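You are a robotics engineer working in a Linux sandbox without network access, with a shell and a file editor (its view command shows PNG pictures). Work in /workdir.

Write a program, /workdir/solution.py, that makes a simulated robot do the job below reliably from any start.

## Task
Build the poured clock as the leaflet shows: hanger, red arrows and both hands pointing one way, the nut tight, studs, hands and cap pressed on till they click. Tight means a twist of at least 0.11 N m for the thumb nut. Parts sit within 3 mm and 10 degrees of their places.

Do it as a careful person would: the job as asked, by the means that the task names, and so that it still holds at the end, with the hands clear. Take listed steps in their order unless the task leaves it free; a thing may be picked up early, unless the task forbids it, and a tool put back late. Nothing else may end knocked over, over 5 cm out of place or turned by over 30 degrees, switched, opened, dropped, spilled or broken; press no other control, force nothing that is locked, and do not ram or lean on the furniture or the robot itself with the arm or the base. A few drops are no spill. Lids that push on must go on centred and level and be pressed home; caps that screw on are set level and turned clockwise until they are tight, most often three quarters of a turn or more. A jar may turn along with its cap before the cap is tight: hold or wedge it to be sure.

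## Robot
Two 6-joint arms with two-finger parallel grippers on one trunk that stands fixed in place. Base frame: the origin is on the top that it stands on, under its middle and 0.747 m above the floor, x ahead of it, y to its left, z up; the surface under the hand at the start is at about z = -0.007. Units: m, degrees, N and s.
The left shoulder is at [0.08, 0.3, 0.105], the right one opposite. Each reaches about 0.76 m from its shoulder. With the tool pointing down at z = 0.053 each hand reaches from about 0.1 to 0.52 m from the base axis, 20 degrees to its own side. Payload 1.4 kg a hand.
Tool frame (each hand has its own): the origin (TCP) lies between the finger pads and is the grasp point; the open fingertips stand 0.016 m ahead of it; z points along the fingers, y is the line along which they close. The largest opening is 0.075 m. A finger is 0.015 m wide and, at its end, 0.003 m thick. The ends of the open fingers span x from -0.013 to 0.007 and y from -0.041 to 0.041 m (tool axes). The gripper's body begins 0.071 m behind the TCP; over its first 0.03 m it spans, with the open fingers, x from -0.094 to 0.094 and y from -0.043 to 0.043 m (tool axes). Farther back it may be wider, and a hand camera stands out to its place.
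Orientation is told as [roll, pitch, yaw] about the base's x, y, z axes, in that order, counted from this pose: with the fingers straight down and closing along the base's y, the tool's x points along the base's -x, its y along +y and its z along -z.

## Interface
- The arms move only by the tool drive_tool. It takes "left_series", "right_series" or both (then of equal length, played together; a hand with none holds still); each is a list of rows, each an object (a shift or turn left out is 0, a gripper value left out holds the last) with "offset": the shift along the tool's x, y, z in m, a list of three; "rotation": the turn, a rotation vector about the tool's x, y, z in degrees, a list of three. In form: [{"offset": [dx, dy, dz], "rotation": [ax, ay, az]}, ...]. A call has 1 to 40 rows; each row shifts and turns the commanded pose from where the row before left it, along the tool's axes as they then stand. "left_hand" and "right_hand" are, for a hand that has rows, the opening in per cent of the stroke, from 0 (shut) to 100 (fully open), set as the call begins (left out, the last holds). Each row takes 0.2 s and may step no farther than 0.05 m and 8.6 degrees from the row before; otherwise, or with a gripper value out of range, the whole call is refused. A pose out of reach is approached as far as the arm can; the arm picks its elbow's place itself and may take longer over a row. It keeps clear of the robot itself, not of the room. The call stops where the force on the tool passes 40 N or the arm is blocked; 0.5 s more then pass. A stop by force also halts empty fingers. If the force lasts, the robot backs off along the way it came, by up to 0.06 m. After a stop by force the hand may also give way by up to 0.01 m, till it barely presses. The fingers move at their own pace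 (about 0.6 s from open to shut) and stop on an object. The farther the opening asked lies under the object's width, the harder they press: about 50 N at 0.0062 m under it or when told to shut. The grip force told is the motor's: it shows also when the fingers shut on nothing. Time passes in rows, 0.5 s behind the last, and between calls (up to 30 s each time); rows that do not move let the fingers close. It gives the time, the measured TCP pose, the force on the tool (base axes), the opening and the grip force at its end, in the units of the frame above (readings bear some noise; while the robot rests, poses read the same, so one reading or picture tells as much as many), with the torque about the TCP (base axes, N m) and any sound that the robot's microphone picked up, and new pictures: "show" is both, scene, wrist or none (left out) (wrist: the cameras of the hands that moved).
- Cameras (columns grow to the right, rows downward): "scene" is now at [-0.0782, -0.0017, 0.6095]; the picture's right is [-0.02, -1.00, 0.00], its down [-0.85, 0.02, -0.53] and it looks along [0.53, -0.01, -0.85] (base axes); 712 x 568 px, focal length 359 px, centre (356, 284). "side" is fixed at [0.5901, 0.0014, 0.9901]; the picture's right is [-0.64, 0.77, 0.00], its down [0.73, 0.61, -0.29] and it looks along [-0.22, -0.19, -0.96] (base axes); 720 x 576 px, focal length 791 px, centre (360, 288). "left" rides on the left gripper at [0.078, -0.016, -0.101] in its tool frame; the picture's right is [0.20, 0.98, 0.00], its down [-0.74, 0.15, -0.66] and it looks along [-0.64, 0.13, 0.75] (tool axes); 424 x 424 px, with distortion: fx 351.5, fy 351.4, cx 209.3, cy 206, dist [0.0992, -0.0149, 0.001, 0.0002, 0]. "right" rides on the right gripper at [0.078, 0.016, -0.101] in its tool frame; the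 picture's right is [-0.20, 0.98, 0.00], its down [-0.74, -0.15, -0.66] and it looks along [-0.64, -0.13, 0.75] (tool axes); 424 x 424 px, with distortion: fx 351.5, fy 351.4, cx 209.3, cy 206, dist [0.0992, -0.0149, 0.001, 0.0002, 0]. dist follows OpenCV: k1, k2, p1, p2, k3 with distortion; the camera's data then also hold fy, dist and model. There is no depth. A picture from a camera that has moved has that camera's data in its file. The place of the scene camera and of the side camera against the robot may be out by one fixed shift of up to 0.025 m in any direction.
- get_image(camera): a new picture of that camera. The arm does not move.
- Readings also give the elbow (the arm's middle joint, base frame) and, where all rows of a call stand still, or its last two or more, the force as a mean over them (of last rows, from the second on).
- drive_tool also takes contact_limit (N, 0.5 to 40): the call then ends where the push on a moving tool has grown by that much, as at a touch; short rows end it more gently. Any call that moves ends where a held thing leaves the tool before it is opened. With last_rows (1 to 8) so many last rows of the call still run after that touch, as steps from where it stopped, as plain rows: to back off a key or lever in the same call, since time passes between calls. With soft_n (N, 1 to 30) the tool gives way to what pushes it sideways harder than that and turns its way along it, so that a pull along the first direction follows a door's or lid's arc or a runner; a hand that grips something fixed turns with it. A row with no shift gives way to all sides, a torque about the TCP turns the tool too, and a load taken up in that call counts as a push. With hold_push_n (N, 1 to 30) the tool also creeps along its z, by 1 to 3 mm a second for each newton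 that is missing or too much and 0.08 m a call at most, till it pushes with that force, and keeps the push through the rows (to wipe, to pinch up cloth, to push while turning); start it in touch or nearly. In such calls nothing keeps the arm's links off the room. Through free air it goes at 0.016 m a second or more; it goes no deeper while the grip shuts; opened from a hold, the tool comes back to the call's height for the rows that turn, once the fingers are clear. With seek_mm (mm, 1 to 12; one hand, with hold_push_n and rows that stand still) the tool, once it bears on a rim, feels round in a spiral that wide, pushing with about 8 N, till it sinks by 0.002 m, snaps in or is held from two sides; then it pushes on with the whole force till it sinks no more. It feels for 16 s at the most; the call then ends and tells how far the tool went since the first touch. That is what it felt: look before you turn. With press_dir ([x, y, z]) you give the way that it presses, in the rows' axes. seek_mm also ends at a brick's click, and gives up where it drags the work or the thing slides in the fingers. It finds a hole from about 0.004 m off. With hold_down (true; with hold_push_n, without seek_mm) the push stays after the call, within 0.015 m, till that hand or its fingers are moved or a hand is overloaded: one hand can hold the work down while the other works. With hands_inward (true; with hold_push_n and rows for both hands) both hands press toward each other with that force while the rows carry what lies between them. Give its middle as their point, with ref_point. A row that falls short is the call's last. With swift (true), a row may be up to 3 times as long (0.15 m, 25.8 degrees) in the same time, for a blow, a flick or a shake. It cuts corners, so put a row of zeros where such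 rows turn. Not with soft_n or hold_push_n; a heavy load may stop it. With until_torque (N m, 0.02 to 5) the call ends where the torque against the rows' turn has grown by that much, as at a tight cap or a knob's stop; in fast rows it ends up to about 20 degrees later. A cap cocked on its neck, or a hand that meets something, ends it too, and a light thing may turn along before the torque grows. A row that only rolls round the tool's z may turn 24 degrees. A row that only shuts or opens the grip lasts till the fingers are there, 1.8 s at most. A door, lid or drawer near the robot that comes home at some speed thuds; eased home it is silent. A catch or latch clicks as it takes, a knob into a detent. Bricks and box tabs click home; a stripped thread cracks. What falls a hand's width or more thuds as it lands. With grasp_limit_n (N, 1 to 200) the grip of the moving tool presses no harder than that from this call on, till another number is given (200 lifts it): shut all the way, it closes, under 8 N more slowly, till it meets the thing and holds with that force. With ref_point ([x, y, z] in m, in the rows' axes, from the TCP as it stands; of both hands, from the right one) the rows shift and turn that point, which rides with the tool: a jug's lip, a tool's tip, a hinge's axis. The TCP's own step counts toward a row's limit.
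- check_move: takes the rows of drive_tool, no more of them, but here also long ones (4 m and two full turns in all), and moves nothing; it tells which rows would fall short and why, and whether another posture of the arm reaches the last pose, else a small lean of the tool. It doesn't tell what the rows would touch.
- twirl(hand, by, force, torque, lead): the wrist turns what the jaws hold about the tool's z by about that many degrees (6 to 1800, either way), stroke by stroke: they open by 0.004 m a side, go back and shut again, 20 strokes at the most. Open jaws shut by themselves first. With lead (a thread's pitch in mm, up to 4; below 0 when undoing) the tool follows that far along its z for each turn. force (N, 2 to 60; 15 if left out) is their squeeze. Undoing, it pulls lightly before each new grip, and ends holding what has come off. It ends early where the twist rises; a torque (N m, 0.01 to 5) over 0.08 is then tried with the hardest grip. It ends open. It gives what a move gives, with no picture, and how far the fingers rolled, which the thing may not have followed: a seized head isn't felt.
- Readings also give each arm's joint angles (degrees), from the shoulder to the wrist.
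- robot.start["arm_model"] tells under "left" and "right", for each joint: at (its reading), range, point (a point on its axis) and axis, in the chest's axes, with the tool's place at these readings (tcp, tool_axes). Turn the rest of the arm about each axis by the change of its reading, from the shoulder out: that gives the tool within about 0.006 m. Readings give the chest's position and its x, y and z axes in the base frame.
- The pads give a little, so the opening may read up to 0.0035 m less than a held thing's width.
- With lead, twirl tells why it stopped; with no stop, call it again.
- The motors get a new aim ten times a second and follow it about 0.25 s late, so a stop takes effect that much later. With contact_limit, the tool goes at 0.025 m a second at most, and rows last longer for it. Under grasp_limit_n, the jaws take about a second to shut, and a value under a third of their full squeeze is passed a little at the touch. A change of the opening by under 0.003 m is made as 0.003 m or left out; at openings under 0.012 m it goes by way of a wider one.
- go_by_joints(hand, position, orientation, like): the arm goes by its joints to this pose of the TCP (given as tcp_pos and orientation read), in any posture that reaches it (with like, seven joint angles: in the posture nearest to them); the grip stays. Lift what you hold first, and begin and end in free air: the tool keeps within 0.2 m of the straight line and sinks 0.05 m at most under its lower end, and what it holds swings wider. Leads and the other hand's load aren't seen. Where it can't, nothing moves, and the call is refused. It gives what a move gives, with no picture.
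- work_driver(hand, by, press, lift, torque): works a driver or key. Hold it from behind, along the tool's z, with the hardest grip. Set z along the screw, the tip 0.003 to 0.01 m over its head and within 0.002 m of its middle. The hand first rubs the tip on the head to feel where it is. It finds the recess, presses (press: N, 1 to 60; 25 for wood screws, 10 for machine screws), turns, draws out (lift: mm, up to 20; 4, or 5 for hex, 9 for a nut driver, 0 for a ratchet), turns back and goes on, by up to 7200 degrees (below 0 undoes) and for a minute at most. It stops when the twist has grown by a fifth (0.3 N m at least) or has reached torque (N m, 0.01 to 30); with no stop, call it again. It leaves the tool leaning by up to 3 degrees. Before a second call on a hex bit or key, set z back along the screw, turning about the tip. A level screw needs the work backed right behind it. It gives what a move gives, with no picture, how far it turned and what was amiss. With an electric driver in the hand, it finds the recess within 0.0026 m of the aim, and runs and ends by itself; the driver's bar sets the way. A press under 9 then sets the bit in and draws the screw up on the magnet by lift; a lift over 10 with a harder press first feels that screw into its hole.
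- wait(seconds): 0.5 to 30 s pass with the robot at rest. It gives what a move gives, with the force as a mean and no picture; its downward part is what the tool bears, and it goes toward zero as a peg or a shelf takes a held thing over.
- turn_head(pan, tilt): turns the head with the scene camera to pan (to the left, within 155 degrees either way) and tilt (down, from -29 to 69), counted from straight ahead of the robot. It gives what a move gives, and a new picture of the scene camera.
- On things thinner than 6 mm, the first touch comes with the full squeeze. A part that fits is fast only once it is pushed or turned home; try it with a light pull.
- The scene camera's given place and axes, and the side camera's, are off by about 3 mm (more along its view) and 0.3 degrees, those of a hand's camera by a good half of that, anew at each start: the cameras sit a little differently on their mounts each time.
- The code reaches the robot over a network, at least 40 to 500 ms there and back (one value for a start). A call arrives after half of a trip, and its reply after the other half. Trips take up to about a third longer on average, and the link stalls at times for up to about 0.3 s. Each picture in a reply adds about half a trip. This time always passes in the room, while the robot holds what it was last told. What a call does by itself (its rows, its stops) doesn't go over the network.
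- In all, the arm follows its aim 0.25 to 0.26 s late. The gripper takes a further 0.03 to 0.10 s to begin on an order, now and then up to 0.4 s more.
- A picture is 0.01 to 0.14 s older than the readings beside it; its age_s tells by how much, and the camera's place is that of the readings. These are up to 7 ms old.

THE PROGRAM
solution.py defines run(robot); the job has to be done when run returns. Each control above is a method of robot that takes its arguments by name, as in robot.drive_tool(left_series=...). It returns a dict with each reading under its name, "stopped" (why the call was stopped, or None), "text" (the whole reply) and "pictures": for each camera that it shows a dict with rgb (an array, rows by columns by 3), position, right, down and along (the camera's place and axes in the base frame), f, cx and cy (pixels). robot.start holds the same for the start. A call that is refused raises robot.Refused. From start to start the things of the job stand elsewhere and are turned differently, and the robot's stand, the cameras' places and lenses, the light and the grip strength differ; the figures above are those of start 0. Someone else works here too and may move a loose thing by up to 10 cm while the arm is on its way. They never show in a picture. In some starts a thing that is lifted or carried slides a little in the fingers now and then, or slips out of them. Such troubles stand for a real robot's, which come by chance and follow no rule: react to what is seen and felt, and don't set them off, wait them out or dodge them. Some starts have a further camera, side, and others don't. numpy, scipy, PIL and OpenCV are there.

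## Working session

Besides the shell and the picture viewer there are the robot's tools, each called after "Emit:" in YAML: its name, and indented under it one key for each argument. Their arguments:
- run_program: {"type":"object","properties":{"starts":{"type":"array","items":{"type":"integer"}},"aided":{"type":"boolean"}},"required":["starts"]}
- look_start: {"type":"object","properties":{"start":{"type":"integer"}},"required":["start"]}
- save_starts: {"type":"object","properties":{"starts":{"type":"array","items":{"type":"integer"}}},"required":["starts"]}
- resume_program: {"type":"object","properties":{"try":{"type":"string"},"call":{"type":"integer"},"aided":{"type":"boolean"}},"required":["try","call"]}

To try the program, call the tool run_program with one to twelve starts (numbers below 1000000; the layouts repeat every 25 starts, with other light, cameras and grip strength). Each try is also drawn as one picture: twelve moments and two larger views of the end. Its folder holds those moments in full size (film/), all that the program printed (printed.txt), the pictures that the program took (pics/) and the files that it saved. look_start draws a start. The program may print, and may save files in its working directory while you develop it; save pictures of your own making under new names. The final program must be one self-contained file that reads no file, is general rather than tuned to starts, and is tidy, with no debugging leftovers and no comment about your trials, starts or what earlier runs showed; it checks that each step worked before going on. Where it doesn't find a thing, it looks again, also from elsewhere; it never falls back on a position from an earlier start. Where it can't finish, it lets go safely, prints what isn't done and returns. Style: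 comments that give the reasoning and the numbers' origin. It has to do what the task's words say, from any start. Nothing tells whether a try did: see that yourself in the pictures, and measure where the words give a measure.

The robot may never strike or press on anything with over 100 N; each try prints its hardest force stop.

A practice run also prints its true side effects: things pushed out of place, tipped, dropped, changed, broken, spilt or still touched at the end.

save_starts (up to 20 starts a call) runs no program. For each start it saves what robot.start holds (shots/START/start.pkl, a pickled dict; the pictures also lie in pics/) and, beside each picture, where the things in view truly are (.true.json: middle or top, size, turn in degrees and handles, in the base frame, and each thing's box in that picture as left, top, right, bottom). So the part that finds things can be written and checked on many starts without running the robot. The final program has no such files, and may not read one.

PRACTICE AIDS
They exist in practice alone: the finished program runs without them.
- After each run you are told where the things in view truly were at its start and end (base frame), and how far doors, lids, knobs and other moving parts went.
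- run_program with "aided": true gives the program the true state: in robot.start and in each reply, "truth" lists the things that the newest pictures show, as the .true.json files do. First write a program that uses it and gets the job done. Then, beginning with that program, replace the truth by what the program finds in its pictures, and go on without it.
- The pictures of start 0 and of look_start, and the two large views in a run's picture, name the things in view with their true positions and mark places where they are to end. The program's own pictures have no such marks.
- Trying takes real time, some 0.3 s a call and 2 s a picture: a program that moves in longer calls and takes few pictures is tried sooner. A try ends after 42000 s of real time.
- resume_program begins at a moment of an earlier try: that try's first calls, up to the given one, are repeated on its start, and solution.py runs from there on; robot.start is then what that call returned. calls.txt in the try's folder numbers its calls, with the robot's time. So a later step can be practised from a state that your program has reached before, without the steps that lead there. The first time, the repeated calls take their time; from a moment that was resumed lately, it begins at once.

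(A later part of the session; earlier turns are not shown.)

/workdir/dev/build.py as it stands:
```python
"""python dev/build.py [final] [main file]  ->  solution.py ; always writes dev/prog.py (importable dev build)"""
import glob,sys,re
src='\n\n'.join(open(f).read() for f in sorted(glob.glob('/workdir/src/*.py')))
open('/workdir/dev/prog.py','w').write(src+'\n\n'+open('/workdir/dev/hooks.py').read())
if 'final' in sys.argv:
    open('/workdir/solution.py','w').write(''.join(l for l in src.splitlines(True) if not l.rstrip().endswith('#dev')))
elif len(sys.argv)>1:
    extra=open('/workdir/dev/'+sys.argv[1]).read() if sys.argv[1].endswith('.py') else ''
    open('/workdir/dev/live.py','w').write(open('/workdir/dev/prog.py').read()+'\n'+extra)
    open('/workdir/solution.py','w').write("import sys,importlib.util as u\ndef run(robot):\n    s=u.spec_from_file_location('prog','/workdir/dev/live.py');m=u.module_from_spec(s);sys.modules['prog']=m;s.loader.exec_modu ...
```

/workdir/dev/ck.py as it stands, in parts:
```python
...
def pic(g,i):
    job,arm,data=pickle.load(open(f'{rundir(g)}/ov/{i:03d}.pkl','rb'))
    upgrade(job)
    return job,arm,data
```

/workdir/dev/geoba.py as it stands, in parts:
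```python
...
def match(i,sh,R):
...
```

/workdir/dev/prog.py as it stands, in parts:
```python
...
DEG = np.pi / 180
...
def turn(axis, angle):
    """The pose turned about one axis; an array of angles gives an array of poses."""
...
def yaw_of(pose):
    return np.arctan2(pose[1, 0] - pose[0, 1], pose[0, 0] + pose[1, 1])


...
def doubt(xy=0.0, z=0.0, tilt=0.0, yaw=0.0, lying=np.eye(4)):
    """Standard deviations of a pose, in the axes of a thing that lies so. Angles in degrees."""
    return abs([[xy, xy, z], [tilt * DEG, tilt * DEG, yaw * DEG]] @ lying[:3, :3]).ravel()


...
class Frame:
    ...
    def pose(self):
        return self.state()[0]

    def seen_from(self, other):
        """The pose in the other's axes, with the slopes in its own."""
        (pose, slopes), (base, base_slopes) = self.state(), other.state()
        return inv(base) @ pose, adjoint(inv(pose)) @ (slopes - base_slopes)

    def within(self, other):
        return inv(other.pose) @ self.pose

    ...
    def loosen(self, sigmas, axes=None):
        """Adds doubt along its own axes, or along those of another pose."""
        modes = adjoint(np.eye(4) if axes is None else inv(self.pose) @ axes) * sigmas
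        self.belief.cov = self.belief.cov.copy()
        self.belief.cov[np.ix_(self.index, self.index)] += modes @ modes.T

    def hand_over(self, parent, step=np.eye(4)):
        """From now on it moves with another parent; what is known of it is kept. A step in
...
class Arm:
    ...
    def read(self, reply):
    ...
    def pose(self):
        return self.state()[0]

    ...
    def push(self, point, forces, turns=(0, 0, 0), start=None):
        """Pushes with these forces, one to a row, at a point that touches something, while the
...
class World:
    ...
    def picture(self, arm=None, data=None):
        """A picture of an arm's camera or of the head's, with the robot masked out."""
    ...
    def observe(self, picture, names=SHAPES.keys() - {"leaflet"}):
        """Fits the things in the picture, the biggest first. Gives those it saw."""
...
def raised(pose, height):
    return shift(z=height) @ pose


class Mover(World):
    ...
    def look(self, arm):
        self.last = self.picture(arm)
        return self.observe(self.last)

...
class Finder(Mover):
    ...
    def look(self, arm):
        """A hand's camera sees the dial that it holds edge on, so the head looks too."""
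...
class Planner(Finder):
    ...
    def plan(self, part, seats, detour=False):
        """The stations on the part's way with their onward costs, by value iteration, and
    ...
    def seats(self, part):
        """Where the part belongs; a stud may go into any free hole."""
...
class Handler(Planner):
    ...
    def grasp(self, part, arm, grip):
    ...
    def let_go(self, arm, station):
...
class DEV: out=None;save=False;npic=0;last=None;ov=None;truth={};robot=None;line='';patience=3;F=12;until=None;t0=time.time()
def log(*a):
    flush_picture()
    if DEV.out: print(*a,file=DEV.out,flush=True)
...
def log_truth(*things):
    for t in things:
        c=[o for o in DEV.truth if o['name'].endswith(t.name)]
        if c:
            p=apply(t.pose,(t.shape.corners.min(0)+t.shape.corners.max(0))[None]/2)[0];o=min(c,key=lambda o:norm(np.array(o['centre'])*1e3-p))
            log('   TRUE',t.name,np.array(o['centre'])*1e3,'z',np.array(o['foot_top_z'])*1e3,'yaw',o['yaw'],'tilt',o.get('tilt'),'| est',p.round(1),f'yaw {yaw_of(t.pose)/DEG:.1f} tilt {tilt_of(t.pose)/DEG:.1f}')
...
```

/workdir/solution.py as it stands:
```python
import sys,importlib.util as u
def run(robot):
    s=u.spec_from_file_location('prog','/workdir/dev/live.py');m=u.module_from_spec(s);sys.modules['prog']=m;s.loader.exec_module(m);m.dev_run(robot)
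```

View /workdir/v/a.png

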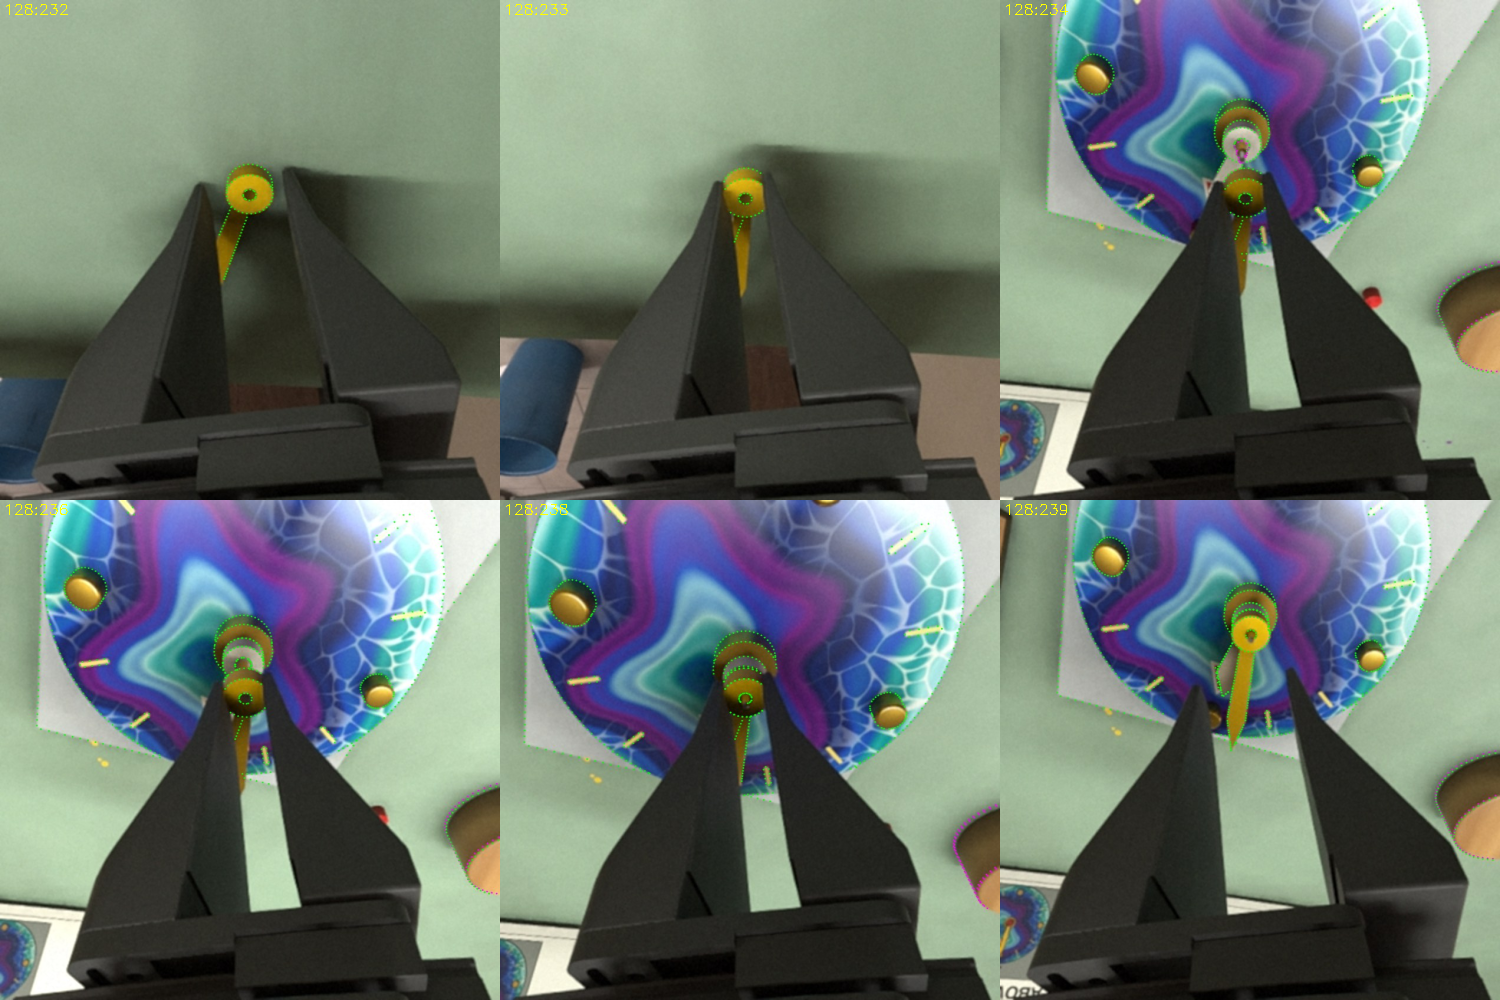

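```bash
cd /workdir/src && sed -n 60,296p e_arm.py; ls ../dev/*.py | xargs -n1 basename | tr '\n' ' '
```

```text
    wrist = np.array([*itertools.product((-105, -35), (-40, 40), (-35, 40, 105)),
                      *itertools.product([40], (-39, -13, 13, 39), range(-35, 106, 28))])
    forearm = np.array([*itertools.product((-85, -30), (-30, 30), (-10, 70, 150, 220)),
                        *itertools.product((-30, 30), (-36, 36), (-30, 30))])
    return np.concatenate([apply(links[3], wrist), apply(links[2], forearm)], -2)


class Arm:
    """Drives one arm by true poses, and is the frame of its tool."""

    def __init__(self, robot, belief, name):
        self.robot, self.belief, self.name = robot, belief, name
        self.side = side = 1 if name == "left" else -1
        self.axis = np.array([LINKS[0][0][X], side * ARM_Y])
        self.terms = belief.add(JOINT_DOUBT.ravel()).reshape(JOINT_DOUBT.shape)
        belief.mean[self.terms[1]] = 1
        self.play = belief.add(PLAY)
        self.foot = Frame(belief, None, shift(*self.axis) @ FOOT_TILT, doubt(3, 2, 0.18))
        mount = shift(78, -16 * side, -101)
        mount[:3, :3] = Rotation.from_matrix(np.transpose([
            [0.203 * side, 0.979, 0], [-0.739, 0.153 * side, -0.656],
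            [-0.6426, 0.133 * side, 0.7545]])).as_matrix()
        self.camera = Frame(belief, self, mount @ shift(z=-1.1), doubt(1, 2.1, 0.16, 0.16))
        self.held, self.clicked = None, False
        self.joints = np.zeros(6)
        self.read(robot.start)
        self.restart()

    def restart(self):
        """After a stop, or a call that steers itself, the robot's command is where the arm is."""
        self.command, self.aim = self.reading, self.joints
        self.slack = self.trim = np.zeros(6)

    def resync(self):
        """In free air the arm is within a few millimetres of the robot's command, which the
        one kept here is eased toward. After a stop under load it may be far out."""
        error = untwist(inv(link_poses(self.side, self.aim)[6]) @ self.reading)
        self.command = self.command @ twist(error * (0.2 if (abs(error) < MOST_TRIM).all() else 1))

    def read(self, reply):
        self.reading = shift(*np.multiply(reply[self.name + "_tcp_pos"], 1000))
        self.reading[:3, :3] = Rotation.from_euler(
            "xyz", reply[self.name + "_orientation"], degrees=True).as_matrix() @ DOWN[:3, :3]
        self.opening = 1000 * reply[self.name + "_opening"]
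        self.clicked |= any(word in str(reply.get("heard")) for word in ("snap", "click"))
        self.leant = any(self.name in key and "leant" in key for key in reply)
        joints = joints_for(self.side, self.reading)
        kept = np.exp(-abs(joints - self.joints) / (0.6 * DEG) - 0.05)
        stretched = np.interp(joints[2] / DEG, (22, 32), (3, 1))    # the model is poorer there
        self.belief.fade(self.play, kept, stretched * PLAY * np.sqrt(1 - kept ** 2))
        self.joints, self.pattern, self.known = joints, self.patterns(joints), {}

    def patterns(self, joints):
        """What the terms of JOINT_DOUBT are multiplied by in a posture."""
        links = link_poses(self.side, joints)
        torque, mass, moment = np.zeros(joints.shape), 0, 0
        for k in range(5, 0, -1):
            mass += MASSES[k - 1][0]
            moment = moment + MASSES[k - 1][0] * (links[k] @ [*MASSES[k - 1][1], 1])[..., :3]
            lever = (moment - mass * links[k][..., :3, 3]) / 1000
            axis = links[k][..., :3, LINKS[k][1]]
            torque[..., k] = (np.cross(lever, [0, 0, -9.81]) * axis).sum(-1)
        swing = joints - DEG * np.array([0, 20, 90, 60, 0, 0])      # from a usual posture
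        droop = BACKLASH * np.tanh(torque / TAKE_UP) + GIVE * torque
        return np.stack([np.ones(joints.shape), droop, np.sin(swing), 1 - np.cos(swing)], -2)

    @property
    def true_joints(self):
        mean = self.belief.mean
        return self.joints + (self.pattern * mean[self.terms]).sum(0) + mean[self.play]

    @property
    def base(self):
        """Carries the model of the arm to where its foot truly stands."""
        return self.foot.pose @ shift(*-self.axis)

    def state(self):
        mean, joints = self.belief.mean, self.true_joints
        key = len(mean), *joints, *mean[self.foot.index]
            links = self.base @ link_poses(self.side, joints)
            axes = np.array([link[:3, axis] for link, (_, axis) in zip(links, LINKS)])
            screws = np.c_[np.cross(links[:6, :3, 3], axes), axes].T
            slopes = self.foot.state()[1]
            slopes[:, self.terms] = screws[:, None] * self.pattern
            slopes[:, self.play] = screws
            self.known = {key: (links[6], slopes)}
        return tuple(part.copy() for part in self.known[key])

    @property
    def pose(self):
        return self.state()[0]

    @property
    def shape(self):
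        left, right = finger_hulls(self.opening, 0.4)
        return Shape(99).solid(left).solid(right)

    @property
    def load(self):
        """The corners of the held part in tool axes."""
        return apply(self.held.within(self), self.held.shape.corners) if self.held else None

    def joints_at(self, tool):
        """The joint readings at which the tool truly has this pose."""
        true = joints = joints_for(self.side, inv(self.base) @ tool)
        for _ in range(2):
            joints = true - (self.patterns(joints) * self.belief.mean[self.terms]).sum(-2)
        return joints

    def within_reach(self, tools):
        """Poses that lie just beyond the stretched arm are leant about the fingertips, by
        2.5 degrees at most, so that the wrist comes nearer to the shoulder."""
        for _ in range(5):
            beyond = np.isnan(self.joints_at(tools)).any(1, keepdims=True)
            axes = np.cross(-TCP, (inv(tools) @ [*self.axis, LINKS[0][0][Z], 1])[:, :3])
            axes /= norm(axes, axis=1, keepdims=True)
            leans = np.pad(0.5 * DEG * beyond * axes, [(0, 0), (3, 0)])
            tools = tools @ shift(z=12) @ twist(leans) @ shift(z=-12)
        return tools

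    def tool_at(self, joints):
        joints = joints + (self.patterns(joints) * self.belief.mean[self.terms]).sum(-2)
        return self.base @ link_poses(self.side, joints)[6]

    def lead(self, postures, points, forces):
        """The joints are springs: their aims lead by this much to put out forces (base axes)
        at points of the tool."""
        links = self.base @ link_poses(self.side, postures)
        points = (links[6] @ points[..., None])[:, :3, 0]
        return np.transpose([(np.cross(points - link[:, :3, 3], forces) * link[:, :3, axis]).sum(1)
                             for link, (_, axis) in zip(links, LINKS)]) / STIFFNESS

    def series(self, steps):
        return {self.name + "_series": [{"offset": (step[:3] / 1000).tolist(),
                                         "rotation": (step[3:] / DEG).tolist()} for step in steps]}

    def allows(self, postures):
        """Whether the robot, which keeps clear of itself, lets the arm take these postures."""
        postures = postures[np.isfinite(postures).all(1)]
        tools = link_poses(self.side, postures)[6]
        if (apply(tools, np.array([[0, 0, 0], -TCP]))[..., X] > 260).all():
            return True
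        lead = np.linspace([self.aim, PARKED], [PARKED, postures[0]], 3, False, axis=1)
        tools = [self.command, *link_poses(self.side, lead.reshape(6, 6))[6], *tools]
        steps = [untwist(inv(a) @ b) for a, b in zip(tools, tools[1:])]
        try:
            text = self.robot.check_move(**self.series(steps))["text"]
        except self.robot.Refused:
            return False
        short = re.search(r"short: rows? [\d, to]*?(\d+) \(", text)
        log("   check", text[:90]) if "every" not in text else 0  #dev
        return not short or int(short[1]) <= 6

    def drive(self, postures, opening=None, skips=2, **options):
        """Moves through the joint readings, one to a row. The robot's command carries over
        from call to call, so it is kept here too."""
        if not np.isfinite(postures).all():
            raise Trouble(f"a pose is out of the {self.name} arm's reach")
        if opening is not None:
            options[self.name + "_hand"] = float(np.clip(100 * opening / STROKE, 0, 100))
        tools = link_poses(self.side, np.array([self.aim, *postures]))[6]
        postures = np.concatenate([
            np.linspace(start, end, 1 + len(between(*ends, 42, 7.8 * DEG)))[1:]
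            for start, end, *ends in zip([self.aim, *postures], postures, tools, tools[1:])])
        aims, commands, steps = [self.aim, *np.clip(postures[:40], *RANGES)], [self.command], []
        weight = DIAL_WEIGHT if self.held and self.held.name == "dial" else 0
        leads = self.lead(postures[:40], np.array([0, 0, 68, 1]), [0, 0, weight])
        for last, aim, lead in zip(aims, aims[1:], leads):
            self.slack = np.clip(self.slack + (aim - last) / FRICTION_TRAVEL, -1, 1)
            command = link_poses(self.side, np.clip(aim + lead + FRICTION * self.slack, *RANGES))[6]
            step = untwist(inv(commands[-1]) @ command)
            # A row that would be too long is cut; the next one catches up.
            step /= max(1, norm(step[:3]) / 49, norm(step[3:]) / (8.5 * DEG))
            steps.append(ROW_GRAIN * np.round(step / ROW_GRAIN))
            commands.append(commands[-1] @ twist(steps[-1]))
        try:
            reply = self.robot.drive_tool(**self.series(steps), **options)
        except self.robot.Refused as refusal:
            raise Trouble(f"the robot refused a move: {refusal}") from refusal
        self.aim, self.command, count = aims[-1], commands[-1], len(steps)
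        self.read(reply)
        log_move(self, count, options, reply)  #dev
        reach = " ".join(str(reply[key]) for key in reply if "out of reach" in key)
        short = re.search(r"row (\d+): ([^;]*); short by ([\d.]+) m and ([\d.]+) deg", reach)
        if reply["stopped"] or reach and not short:
            self.restart()
            raise Stopped(f"the {self.name} arm stopped: {reply['stopped'] or reach}")
        if short:
            # The call ended part way through that row. A degree counts like 4 mm.
            count, step = int(short[1]), steps[int(short[1]) - 1]
            missing = min(1, (1000 * float(short[3]) + 4 * float(short[4]))
                          / (norm(step[:3]) + 4 * norm(step[3:]) / DEG + 1e-9))
            self.aim = aims[count] + missing * (aims[count - 1] - aims[count])
            self.command = commands[count - 1] @ twist((1 - missing) * step)
            if abs(self.aim - postures[-1]).max() < 2.5 * DEG:
                return
            if not skips or count == len(postures):
                raise Stopped(f"the {self.name} arm fell short: {short[2]}")
        if count < len(postures):
            self.drive(postures[count:], None, skips - bool(short), **options)

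    def follow(self, poses, free=True, **options):
        """Moves through true poses. If the tool is free, what it is off its aim is partly sag
        and partly chance, and most of it is trimmed away; else it is a push, and is not."""
        if free:
            error = untwist(inv(self.pose) @ self.tool_at(self.aim))
            self.trim = np.clip(0.7 * self.trim + 0.3 * error, -MOST_TRIM, MOST_TRIM)
        tools = self.within_reach(np.array([*poses, poses[-1]]) @ twist(self.trim))
        self.drive(self.joints_at(tools), **options)

    def push(self, point, forces, turns=(0, 0, 0), start=None):
        """Pushes with these forces, one to a row, at a point that touches something, while the
        tool turns about it by these rotation vectors (all in base axes)."""
        turns = twist(np.pad(np.broadcast_to(turns, np.shape(forces)), [(0, 0), (3, 0)]))
        tool = self.tool_at(self.joints if start is None else start)
        tools = self.within_reach(shift(*point) @ turns @ shift(*-point) @ tool)
        postures = joints_for(self.side, inv(self.base) @ tools)
        self.drive(self.joints_at(tools) + self.lead(postures, inv(tools) @ [*point, 1], forces))

    def move(self, goal, step=12.0, **options):
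        self.follow(between(self.pose, goal, step), **options)

    def set_opening(self, opening, **options):
        self.slack = np.zeros(6)        # else the hand would creep on meanwhile
        self.drive([self.aim] * 3, opening, **options)


def between(start, end, step=20.0, turn_step=7 * DEG):
    """Poses along the straight way from one pose to another, without the first."""
    way = end[:3, 3] - start[:3, 3]
    swing = untwist(inv(start) @ end) * [0, 0, 0, 1, 1, 1]
    count = int(np.ceil(max(norm(way) / step, norm(swing) / turn_step, 1e-9)))
    return np.array([shift(*way * k / count) @ start @ twist(swing * k / count)
                     for k in range(1, count + 1)])
armfit.py avg_side.py bc.py bs.py bs2.py build.py cam.py ck.py clr.py colors.py dialba.py e.py ed.py fing.py fingba.py fingba2.py geo.py geoba.py gr.py hooks.py k1.py k2.py k3.py k4.py kd.py ke.py ki.py kin.py lay.py lf.py lint.py live.py m1.py m10.py m11.py m12.py m2.py m3.py m4.py m5.py m6.py m7.py m8.py m9.py mo.py mont.py mv.py mv2.py off.py old_handling.py ov.py ov2.py p_j4.py prog.py r1.py r2.py rl.py runs.py s4.py s5.py step.py step2.py step3.py t1.py t_ba.py t_cls.py t_cm.py t_dial.py t_gam.py t_gold.py t_hang.py t_head.py t_id.py t_id2.py t_ly.py t_map.py t_map2.py t_plan.py t_self.py t_self2.py t_shaft.py t_spin.py truth.py vs.py z1.py z2.py z3.py 
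```

```bash
cd /workdir/dev && cat > r3.py <<'X'
def main(robot,job):
    self=job;hand=self.kit['hour hand'];movement=self.kit['movement'];seat=self.seats(hand)[0]
    for attempt in range(3):
        angle=yaw_of(hand.within(movement));log('angle',angle/DEG)
        if abs(angle)<3*DEG: break
        _,cost,arm,grip=self.plan(hand,[seat])
        self.grasp(hand,arm,raised(grip,0.7))
        self.look(arm);log_truth(hand,movement,self.kit['holder'])
        swing=-angle-np.sign(angle)*6*attempt*DEG
        angles=np.r_[np.linspace(0,swing,5),swing,swing]
        y0=yaw_of(arm.pose@inv(grip))
        arm.push(hand.pose[:3,3],np.outer(np.ones(7),[0,0,-1]),np.outer(angles,[0,0,1]))
        log('turned',(yaw_of(arm.pose@inv(grip))-y0)/DEG)
        self.look(arm);log_truth(hand,movement,self.kit['holder'])
        self.let_go(arm,seat);log_truth(hand,movement,self.kit['holder'])
X
echo "089_start129 626" > resume.txt; python build.py r3.py
```

```text
(no output)
```

Emit:
resume_program:
  try: "089_start129"
  call: 626
  aided: true

```text
start 129: the program ran to its end; ended at 1029 s after 43 calls; force stops 0; side effects: none; picture: runs/090_start129/film.png
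truly, at the start (base frame, m): clock holder middle [0.547, -0.199, 0.01], turned -141.0 degrees; clock movement middle [0.417, -0.461, 0.022], turned -109.0 degrees; steel hanger middle [0.633, -0.351, 0.012], turned -44.0 degrees; rubber washer middle [0.537, -0.452, 0.013], turned -134.0 degrees; poured dial middle [0.293, -0.057, 0.031], turned -72.0 degrees; steel washer middle [0.573, -0.486, 0.012], turned -134.0 degrees; thumb nut middle [0.609, -0.521, 0.015], turned -134.0 degrees; hour stud middle [0.738, -0.337, 0.0], turned 80.0 degrees; hour stud middle [0.49, -0.368, 0.0], turned -20.0 degrees; hour stud middle [0.675, -0.299, 0.0], turned -28.0 degrees; hour stud middle [0.509, -0.529, 0.0], turned 18.0 degrees; hour hand middle [0.693, -0.383, 0.015], turned 136.0 degrees; minute hand middle [0.719, -0.428, 0.015], turned 136.0 degrees; red cap middle [0.226, -0.342, -0.001], turned -151.0 degrees; wooden puck middle [0.293, -0.057, 0.011], turned -112.0 degrees; leaflet middle [0.661, 0.003, 0.126], turned -52.0 degrees
truly, at the end (base frame, m): clock holder middle [0.547, -0.199, 0.01], turned -141.0 degrees; clock movement middle [0.539, -0.189, 0.034], turned -142.0 degrees; steel hanger middle [0.554, -0.207, 0.023], turned -142.0 degrees; rubber washer middle [0.539, -0.189, 0.025], turned -111.0 degrees; poured dial middle [0.539, -0.189, 0.029], turned -141.0 degrees; steel washer middle [0.539, -0.189, 0.032], turned -107.0 degrees; thumb nut middle [0.539, -0.189, 0.037], turned -118.0 degrees; hour stud middle [0.493, -0.227, 0.034], turned 116.0 degrees; hour stud middle [0.501, -0.142, 0.034], turned 9.0 degrees; hour stud middle [0.577, -0.235, 0.034], turned -39.0 degrees; hour stud middle [0.585, -0.151, 0.034], turned 68.0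 degrees; hour hand middle [0.551, -0.2, 0.047], turned -131.0 degrees; minute hand middle [0.719, -0.428, 0.015], turned 136.0 degrees; red cap middle [0.226, -0.342, -0.001], turned -151.0 degrees; leaflet middle [0.661, 0.003, 0.126], turned -52.0 degrees; parts board middle [0.639, -0.431, 0.006], turned -44.0 degrees
```

```bash
cd /workdir/runs/090_start129 && grep -v "^   p" log.txt | cut -c1-170
```

```text
angle 11.115268499606595
plan hour hand right lean 28 way 12 tip 0 cost 2.7 pick 1.3 1 stations
  c627 r 18r at [ 536.9 -185.3   96. ] lag [ 1.   0.1 -2.8] F [-1.  0. -1.] op 34.0 {'right_hand': 45.333333333333336}  
  c629 r 3r at [ 536.2 -185.6   73.3] lag [-0.5 -0.6 -3.4] F [2. 0. 1.] op 25.9 {'right_hand': 34.666666666666664}  
  c631 r 2r at [ 534.7 -186.4   61.2] lag [ 0.8 -0.4 -2. ] F [-1. -0.  0.] op 25.9   
   miss [ 1.6  -0.71  2.3 ]
  c633 r 2r at [ 535.5 -185.9   61.4] lag [ 0.9 -1.   2.3] F [ 0. -0. -0.] op 25.9   
   miss [ 0.98 -0.72  2.23]
  c635 r 2r at [ 537.3 -186.2   62.9] lag [ 0.4 -1.1  3.2] F [ 2. -1.  0.] op 25.9   
   miss [-0.81 -0.74  0.65]
  c637 r 3r at [ 537.2 -186.5   62.9] lag [-0.2 -0.8  1. ] F [ 0. -1.  1.] op 12.7 {'grasp_limit_n': 200, 'right_hand': 0.0}  
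   TRUE hour hand [ 551. -199.   47.] z [44. 51.] yaw -129.0 tilt 0 | est [ 551.1 -196.5   47.9] yaw -127.7 tilt 0.2
   TRUE movement [ 539. -189.   34.] z [ 5. 62.] yaw -140.0 tilt 0 | est [ 538.4 -186.3   34.3] yaw -139.1 tilt 0.3
   TRUE holder [ 547. -199.   10.] z [-7. 26.] yaw -141.0 tilt 0 | est [ 546.5 -196.1   10.2] yaw -139.1 tilt 0.0
  c639 r 7r at [ 537.6 -185.8   62.9] lag [-3.4 -0.4 -5.1] F [-1. -1. -0.] op 12.7   
turned -9.904498230279048
   TRUE hour hand [ 551. -200.   47.] z [44. 51.] yaw -133.0 tilt 0 | est [ 549.5 -198.1   47.9] yaw -137.2 tilt 0.4
   TRUE movement [ 539. -189.   34.] z [ 5. 62.] yaw -142.0 tilt 0 | est [ 538.4 -186.1   34.3] yaw -139.2 tilt 0.3
   TRUE holder [ 547. -199.   10.] z [-7. 26.] yaw -141.0 tilt 0 | est [ 546.5 -196.1   10.2] yaw -139.1 tilt 0.0
  c641 r 3r at [ 534.7 -186.8   60.6] lag [-0.1 -0.7 -1.9] F [-2. -1. -1.] op 27.8 {'right_hand': 37.333333333333336}  
  c642 r 9r at [ 534.1 -188.8  111.1] lag [ 1.2 -0.7 -0.9] F [-3. -2. -2.] op 27.8   
   TRUE hour hand [ 551. -200.   47.] z [44. 51.] yaw -131.0 tilt 0 | est [ 550.5 -197.1   48.1] yaw -130.8 tilt 0.0
   TRUE movement [ 539. -189.   34.] z [ 5. 62.] yaw -142.0 tilt 0 | est [ 538.2 -186.3   34.3] yaw -139.1 tilt 0.3
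   TRUE holder [ 547. -199.   10.] z [-7. 26.] yaw -141.0 tilt 0 | est [ 546.5 -196.2   10.2] yaw -139.0 tilt 0.0
angle 8.277033410513235
plan hour hand right lean 28 way 12 tip 0 cost 2.7 pick 1.3 1 stations
  c644 r 7r at [ 536.1 -185.8   94.4] lag [ 2.6 -1.4 -1.4] F [-1. -0.  0.] op 33.8 {'right_hand': 45.333333333333336}  
  c646 r 3r at [ 536.1 -186.2   73.8] lag [ 0.4 -1.1 -2.6] F [-0.  0.  1.] op 25.7 {'right_hand': 34.666666666666664}  
  c648 r 2r at [ 535.9 -186.5   62.8] lag [ 0.6 -0.9 -2.9] F [-3. -0. -1.] op 25.7   
   miss [ 0.73 -0.14  0.8 ]
  c650 r 3r at [ 535.8 -185.3   63.3] lag [ 1.  -0.2  0.1] F [-2. -1.  0.] op 13.2 {'grasp_limit_n': 200, 'right_hand': 0.0}  
   TRUE hour hand [ 551. -200.   47.] z [44. 51.] yaw -131.0 tilt 0 | est [ 550.7 -196.7   48. ] yaw -129.7 tilt 0.1
   TRUE movement [ 539. -189.   34.] z [ 5. 62.] yaw -141.0 tilt 0 | est [ 538.3 -186.2   34.3] yaw -138.4 tilt 0.3
   TRUE holder [ 547. -199.   10.] z [-7. 26.] yaw -141.0 tilt 0 | est [ 546.6 -195.9   10.2] yaw -138.3 tilt 0.0
  c652 r 7r at [ 536.6 -184.7   62.8] lag [-3.4 -0.2 -4.8] F [-1. -2.  0.] op 12.7   
turned -12.167011479650641
   TRUE hour hand [ 550. -200.   47.] z [44. 51.] yaw -135.0 tilt 0 | est [ 550.3 -197.9   47.6] yaw -134.7 tilt 0.6
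   TRUE movement [ 539. -189.   34.] z [ 5. 62.] yaw -142.0 tilt 0 | est [ 538.3 -186.    34.3] yaw -138.4 tilt 0.3
   TRUE holder [ 547. -199.   10.] z [-7. 26.] yaw -141.0 tilt 0 | est [ 546.6 -195.8   10.2] yaw -138.3 tilt 0.0
  c654 r 3r at [ 533.8 -186.6   60.3] lag [-0.1 -0.  -1.4] F [-1. -1.  0.] op 27.8 {'right_hand': 37.333333333333336}  
  c655 r 9r at [ 533.3 -187.9  110.3] lag [ 1.  -0.4 -1.5] F [-2. -1. -2.] op 27.8   
   TRUE hour hand [ 551. -200.   47.] z [44. 51.] yaw -131.0 tilt 0 | est [ 550.7 -196.9   48.1] yaw -131.0 tilt 0.1
   TRUE movement [ 539. -189.   34.] z [ 5. 62.] yaw -142.0 tilt 0 | est [ 538.4 -186.1   34.3] yaw -138.3 tilt 0.3
   TRUE holder [ 547. -199.   10.] z [-7. 26.] yaw -141.0 tilt 0 | est [ 546.6 -195.8   10.2] yaw -138.2 tilt 0.0
angle 7.307228336713147
plan hour hand right lean 28 way 12 tip 0 cost 2.7 pick 1.3 1 stations
  c657 r 8r at [ 537.7 -185.7   94.2] lag [ 1.2 -1.6 -1.1] F [-1.  0.  0.] op 33.8 {'right_hand': 45.333333333333336}  
  c659 r 3r at [ 535.8 -185.5   72.6] lag [ 0.6 -1.7  1.9] F [2. 1. 0.] op 25.7 {'right_hand': 34.666666666666664}  
  c661 r 2r at [ 536.6 -185.6   63.9] lag [ 0.3 -1.8  0.9] F [3. 1. 1.] op 25.7   
   miss [ 0.07 -0.83  0.11]
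  c663 r 3r at [ 536.6 -185.2   62.5] lag [-0.1  0.   1. ] F [ 0. -0.  1.] op 13.2 {'grasp_limit_n': 200, 'right_hand': 0.0}  
   TRUE hour hand [ 551. -199.   47.] z [44. 51.] yaw -131.0 tilt 0 | est [ 551.  -196.6   48. ] yaw -129.7 tilt 0.1
   TRUE movement [ 539. -189.   34.] z [ 5. 62.] yaw -141.0 tilt 0 | est [ 538.6 -186.    34.3] yaw -137.6 tilt 0.3
   TRUE holder [ 547. -199.   10.] z [-7. 26.] yaw -141.0 tilt 0 | est [ 546.9 -195.5   10.2] yaw -137.5 tilt 0.0
  c665 r 7r at [ 537.4 -185.3   62.7] lag [-3.3  0.3 -5.1] F [-2. -2.  0.] op 12.7   
turned -17.03917475430953
   TRUE hour hand [ 550. -200.   48.] z [44. 51.] yaw -135.0 tilt 1 | est [ 548.9 -199.1   47.7] yaw -141.5 tilt 0.9
   TRUE movement [ 539. -189.   34.] z [ 5. 62.] yaw -142.0 tilt 0 | est [ 538.6 -186.    34.3] yaw -137.6 tilt 0.3
   TRUE holder [ 547. -199.   10.] z [-7. 26.] yaw -141.0 tilt 0 | est [ 546.9 -195.5   10.2] yaw -137.5 tilt 0.0
  c667 r 3r at [ 535.6 -184.8   60.1] lag [-0.9 -1.6 -1.6] F [-6. -2. -1.] op 27.8 {'right_hand': 37.333333333333336}  
  c668 r 9r at [ 535.3 -186.   109.6] lag [ 0.3  0.2 -0.5] F [-2. -2. -1.] op 27.8   
   TRUE hour hand [ 551. -200.   47.] z [44. 51.] yaw -131.0 tilt 0 | est [ 550.6 -197.1   48.1] yaw -131.1 tilt 0.0
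   TRUE movement [ 539. -189.   34.] z [ 5. 62.] yaw -142.0 tilt 0 | est [ 538.4 -186.2   34.3] yaw -137.4 tilt 0.3
   TRUE holder [ 547. -199.   10.] z [-7. 26.] yaw -141.0 tilt 0 | est [ 546.8 -195.5   10.2] yaw -137.3 tilt 0.0
end 669 calls 252 pictures real 84s cpu 10s
```

```bash
cd /workdir/runs && ls -d */ov | wc -l; ls */log.txt | wc -l; cat ../dev/ck.py; cat > ../dev/t_hy.py <<'X'
import re,glob
rows=[]
for f in sorted(glob.glob('/workdir/runs/*/log.txt')):
    L=open(f).read().split('\n');plan=None
    for i,l in enumerate(L):
        if l.startswith('plan') and ' hand ' in l[:18]: plan=l
        if l.startswith('== held') and ' hand ' in l:
            t=re.search(r'yaw (\S+) tilt (\S+) \| .* yaw (\S+) tilt (\S+)',L[i-1]);p=re.match(r' +p(\d+):',L[i-3]);h=re.findall(r'-?\d+\.?\d*',L[i-2])
            if t and p and plan: rows.append((f.split('/')[3],int(p[1]),l.split()[2],int(plan.split()[5]),int(plan.split()[7]),float(t[1]),float(t[3]),float(h[-1])))
if __name__=='__main__':
    w=lambda a:(a+180)%360-180
    print(len(rows))
    print(' '.join(f"{r[0][:3]}/{r[0][9:]}{r[2][0]}:{r[3]},{r[4]}:{w(r[5]-r[6])+r[7]:.0f}({w(r[6]-r[5]):.0f})" for r in rows if abs(w(r[5]-r[6])+r[7])>2.5 or abs(w(r[6]-r[5]))>2.5))
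X
python ../dev/t_hy.py
```

```text
65
97
import sys,pickle,glob
sys.path.insert(0,'/workdir/dev')
from prog import *
import prog
class NoRobot:
    Refused=KeyError
    def check_move(s,**a): return {'text':'every'}
DEV.robot=NoRobot();DEV.out=sys.stdout
def rundir(g): return sorted(glob.glob('/workdir/runs/'+g))[-1]
def load(g,n):
    job=pickle.load(open(f'{rundir(g)}/ck/{n}.pkl','rb'))[0]
    upgrade(job)
    return job
def moves(g):
    out=[];f=open(rundir(g)+'/moves.pkl','rb')
    while True:
        try: out.append(pickle.load(f))
        except EOFError: return {m['n']:m for m in out}
def pic(g,i):
    job,arm,data=pickle.load(open(f'{rundir(g)}/ov/{i:03d}.pkl','rb'))
    upgrade(job)
    return job,arm,dataTraceback (most recent call last):
  File "/workdir/runs/../dev/t_hy.py", line 9, in <module>
    if t and p and plan: rows.append((f.split('/')[3],int(p[1]),l.split()[2],int(plan.split()[5]),int(plan.split()[7]),float(t[1]),float(t[3]),float(h[-1])))
                                                                                                  ~~~^^^^^^^^^^^^^^^^^
ValueError: invalid literal for int() with base 10: '['
```

```bash
cd /workdir/runs && sed -i "s/if t and p and plan:/if t and p and plan and plan.split()[5].lstrip('-').isdigit() and plan.split()[6]=='way':/" ../dev/t_hy.py; python ../dev/t_hy.py; for d in */ov; do n=$(ls $d | wc -l); [ $n -gt 0 ] && echo -n "$d:$n "; done
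```

```text
71
043/18h:32,1:-9(6) 043/18m:32,35:7(2) 046/22h:24,12:4(-1) 049/0h:16,6:-3(0) 049/0m:42,24:-3(1) 049/19h:20,30:3(-1) 049/19m:20,30:3(0) 058/3h:16,12:7(-0) 058/3m:40,24:-3(1) 058/3m:4,12:11(-1) 086/110h:32,30:8(-0) 086/122h:28,12:5(-5) 089/125m:24,19:-5(2) 089/126m:20,20:-4(0) 089/127h:42,24:-8(1) 089/127m:42,24:-6(2) 089/128h:16,12:9(0) 089/128m:40,24:-8(-1) 089/128m:0,12:14(-14) 089/129h:46,22:13(-12) 089/137h:16,30:6(-2) 089/138h:44,24:-3(1)
086_start110/ov:524 086_start122/ov:514 086_start123/ov:546 088_start148/ov:440 089_start125/ov:478 089_start126/ov:594 089_start127/ov:606 089_start128/ov:496 089_start129/ov:528 089_start130/ov:424 089_start135/ov:436 089_start137/ov:564 089_start138/ov:506 089_start146/ov:500 090_start129/ov:40 
```

```bash
cd /workdir/dev && ./E <<'X'
from t_hy import *
import collections
w=lambda a:(a+180)%360-180
d=collections.defaultdict(list)
for r in rows: d[r[4]].append(f"{r[2][0]}{r[3]}:{w(r[5]-r[6])+r[7]:.0f}")
for k in sorted(d): print(k*10,'to flat',(k*10)%45-22.5,*d[k])
X
```

```text
10 to flat -12.5 h32:-9
60 to flat -7.5 h16:-3 m16:0
90 to flat -22.5 h24:1 h24:-2
120 to flat 7.5 h24:4 h16:7 m4:11 m24:-1 h28:5 h8:0 h16:9 m0:14
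140 to flat -17.5 m32:-0 m36:2
190 to flat -12.5 h28:0 m24:-1 m24:-5
200 to flat -2.5 m16:-2 h24:1 m20:-4
210 to flat 7.5 h48:-2
220 to flat 17.5 h44:1 h48:-1 h46:13 m44:-1 h52:-2
230 to flat -17.5 m48:1 m48:-0 m48:-1
240 to flat -7.5 h40:-2 h40:1 m42:-3 m40:-3 h42:-8 m42:-6 m40:-8 h44:-3
250 to flat 2.5 m16:-0
260 to flat 12.5 h16:-2 h8:-1 m8:-1 m40:0
280 to flat -12.5 h8:-2 m8:-2 h16:-0 m16:-1 h16:-1 m16:-0 h16:-2 m16:-1
290 to flat -2.5 m16:1 h20:0 m24:0 h20:-1 m20:0
300 to flat 7.5 h20:1 m20:-0 h16:-0 m16:-1 h20:3 m20:3 h24:-0 m24:1 h32:8 m32:1 h20:1 m20:1 h16:6 m16:1
350 to flat 12.5 m32:7
```

```bash
cd /workdir/dev && cat > t_hy2.py <<'X'
from ck import *
from t_hy import rows
import os
DEV.out=None
w=lambda a:(a+180)%360-180
for r in rows:
    if not os.path.exists(f'/workdir/runs/{r[0]}/ov/{r[1]:03d}.pkl'): continue
    out=[];off=(r[4]*10)%45-22.5
    for sig,mean in ((0,0),(1+.6*abs(off),0),(1.5+.5*abs(off),.4*off),(8,0)):
        job,arm,data=pic(r[0],r[1]);h=arm.held
        h.hand_over(arm,turn(Z,mean*DEG));h.loosen(doubt(yaw=sig))
        job.observe(job.picture(arm,data))
        s=h.seen_from(arm)[1][5];sd=np.sqrt(s@job.belief.cov@s)/DEG
        out.append(f'{w(yaw_of(h.pose)/DEG-r[5]):6.1f}±{sd:.1f}')
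    print(f"{r[0][9:]}{r[2][0]} lean {r[3]:2} way {r[4]:2} off {off:5} turned {w(r[5]-r[6])+r[7]:3.0f}",*out)
X
./E t_hy2.py
```

```text
110h lean 32 way 30 off   7.5 turned   8   -0.5±0.3    0.2±0.2    0.2±0.2    0.2±0.2
110m lean 32 way 30 off   7.5 turned   1    0.0±0.3    0.1±0.3    0.1±0.3    0.1±0.3
122h lean 28 way 12 off   7.5 turned   5   -5.1±0.8    0.3±0.4    0.3±0.4    0.4±0.4
122m lean 36 way 14 off -17.5 turned   2    0.1±0.6    0.0±0.5   -0.3±0.5    0.0±0.6
123h lean 16 way 28 off -12.5 turned  -1    0.0±0.2   -0.1±0.2   -0.1±0.2   -0.0±0.2
123m lean 16 way 28 off -12.5 turned  -0   -0.1±0.1   -0.2±0.1   -0.2±0.1   -0.2±0.1
148h lean 16 way 28 off -12.5 turned  -2   -0.6±0.2   -0.8±0.2   -0.8±0.2   -0.8±0.2
148m lean 16 way 28 off -12.5 turned  -1   -0.0±0.1   -0.0±0.1   -0.0±0.1   -0.0±0.1
125h lean 24 way 20 off  -2.5 turned   1   -0.3±0.7   -0.1±0.9   -0.2±0.9   -0.1±0.9
125m lean 24 way 19 off -12.5 turned  -5    2.4±0.7   -1.2±0.6   -1.2±0.6   -1.1±0.6
126h lean 24 way  9 off -22.5 turned  -2    0.4±0.3    0.1±0.3    0.2±0.3    0.2±0.3
126m lean 20 way 20 off  -2.5 turned  -4    0.4±0.2    0.2±0.2    0.2±0.2    0.2±0.2
127h lean 42 way 24 off  -7.5 turned  -8    0.9±0.5    1.1±0.4    0.8±0.5    0.8±0.5
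127h lean  8 way 12 off   7.5 turned   0    0.2±0.4    0.5±0.4    0.8±0.6    0.7±0.5
127m lean 42 way 24 off  -7.5 turned  -6    2.1±0.6    0.0±0.6   -0.0±0.6   -0.0±0.6
128h lean 16 way 12 off   7.5 turned   9    0.1±0.5   -0.0±0.5    0.2±0.5    0.1±0.5
128m lean 40 way 24 off  -7.5 turned  -8   -1.1±0.5   -1.3±0.4   -1.3±0.4   -1.3±0.4
128m lean  0 way 12 off   7.5 turned  14  -14.1±0.5   -0.6±0.2   -0.5±0.2   -0.5±0.2
129h lean 46 way 22 off  17.5 turned  13  -12.0±1.0   -1.7±3.2   -1.0±3.1   -2.7±3.0
129m lean 44 way 22 off  17.5 turned  -1    0.8±0.9   -0.3±1.7   -0.0±1.7   -0.2±1.7
130h lean 20 way 30 off   7.5 turned   1   -1.3±0.3   -1.5±0.3   -1.4±0.3   -1.4±0.3
130m lean 20 way 30 off   7.5 turned   1   -0.1±0.3   -1.2±0.3   -0.0±0.3   -0.0±0.3
135h lean 20 way 29 off  -2.5 turned  -1   -0.2±0.2   -0.2±0.2   -0.2±0.2   -0.2±0.2
135m lean 20 way 29 off  -2.5 turned   0   -0.5±0.2   -0.5±0.2   -0.5±0.2   -0.5±0.2
137h lean 16 way 30 off   7.5 turned   6   -1.5±0.3   -0.9±0.3   -0.5±0.3   -0.9±0.3
137m lean 16 way 30 off   7.5 turned   1   -0.9±0.3   -0.9±0.3   -0.6±0.3   -0.9±0.3
138h lean 44 way 24 off  -7.5 turned  -3    1.2±0.6   -0.3±0.8   -1.3±0.8   -0.5±0.8
138m lean 48 way 23 off -17.5 turned  -0    0.1±0.9   -1.1±1.5   -1.6±1.5   -0.9±1.5
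146h lean 52 way 22 off  17.5 turned  -2    1.4±1.0  -13.5±2.1  -13.5±1.9  -13.0±1.9
146m lean 48 way 23 off -17.5 turned  -1    0.4±0.9   -2.3±1.8   -2.6±1.8   -1.9±1.9
```

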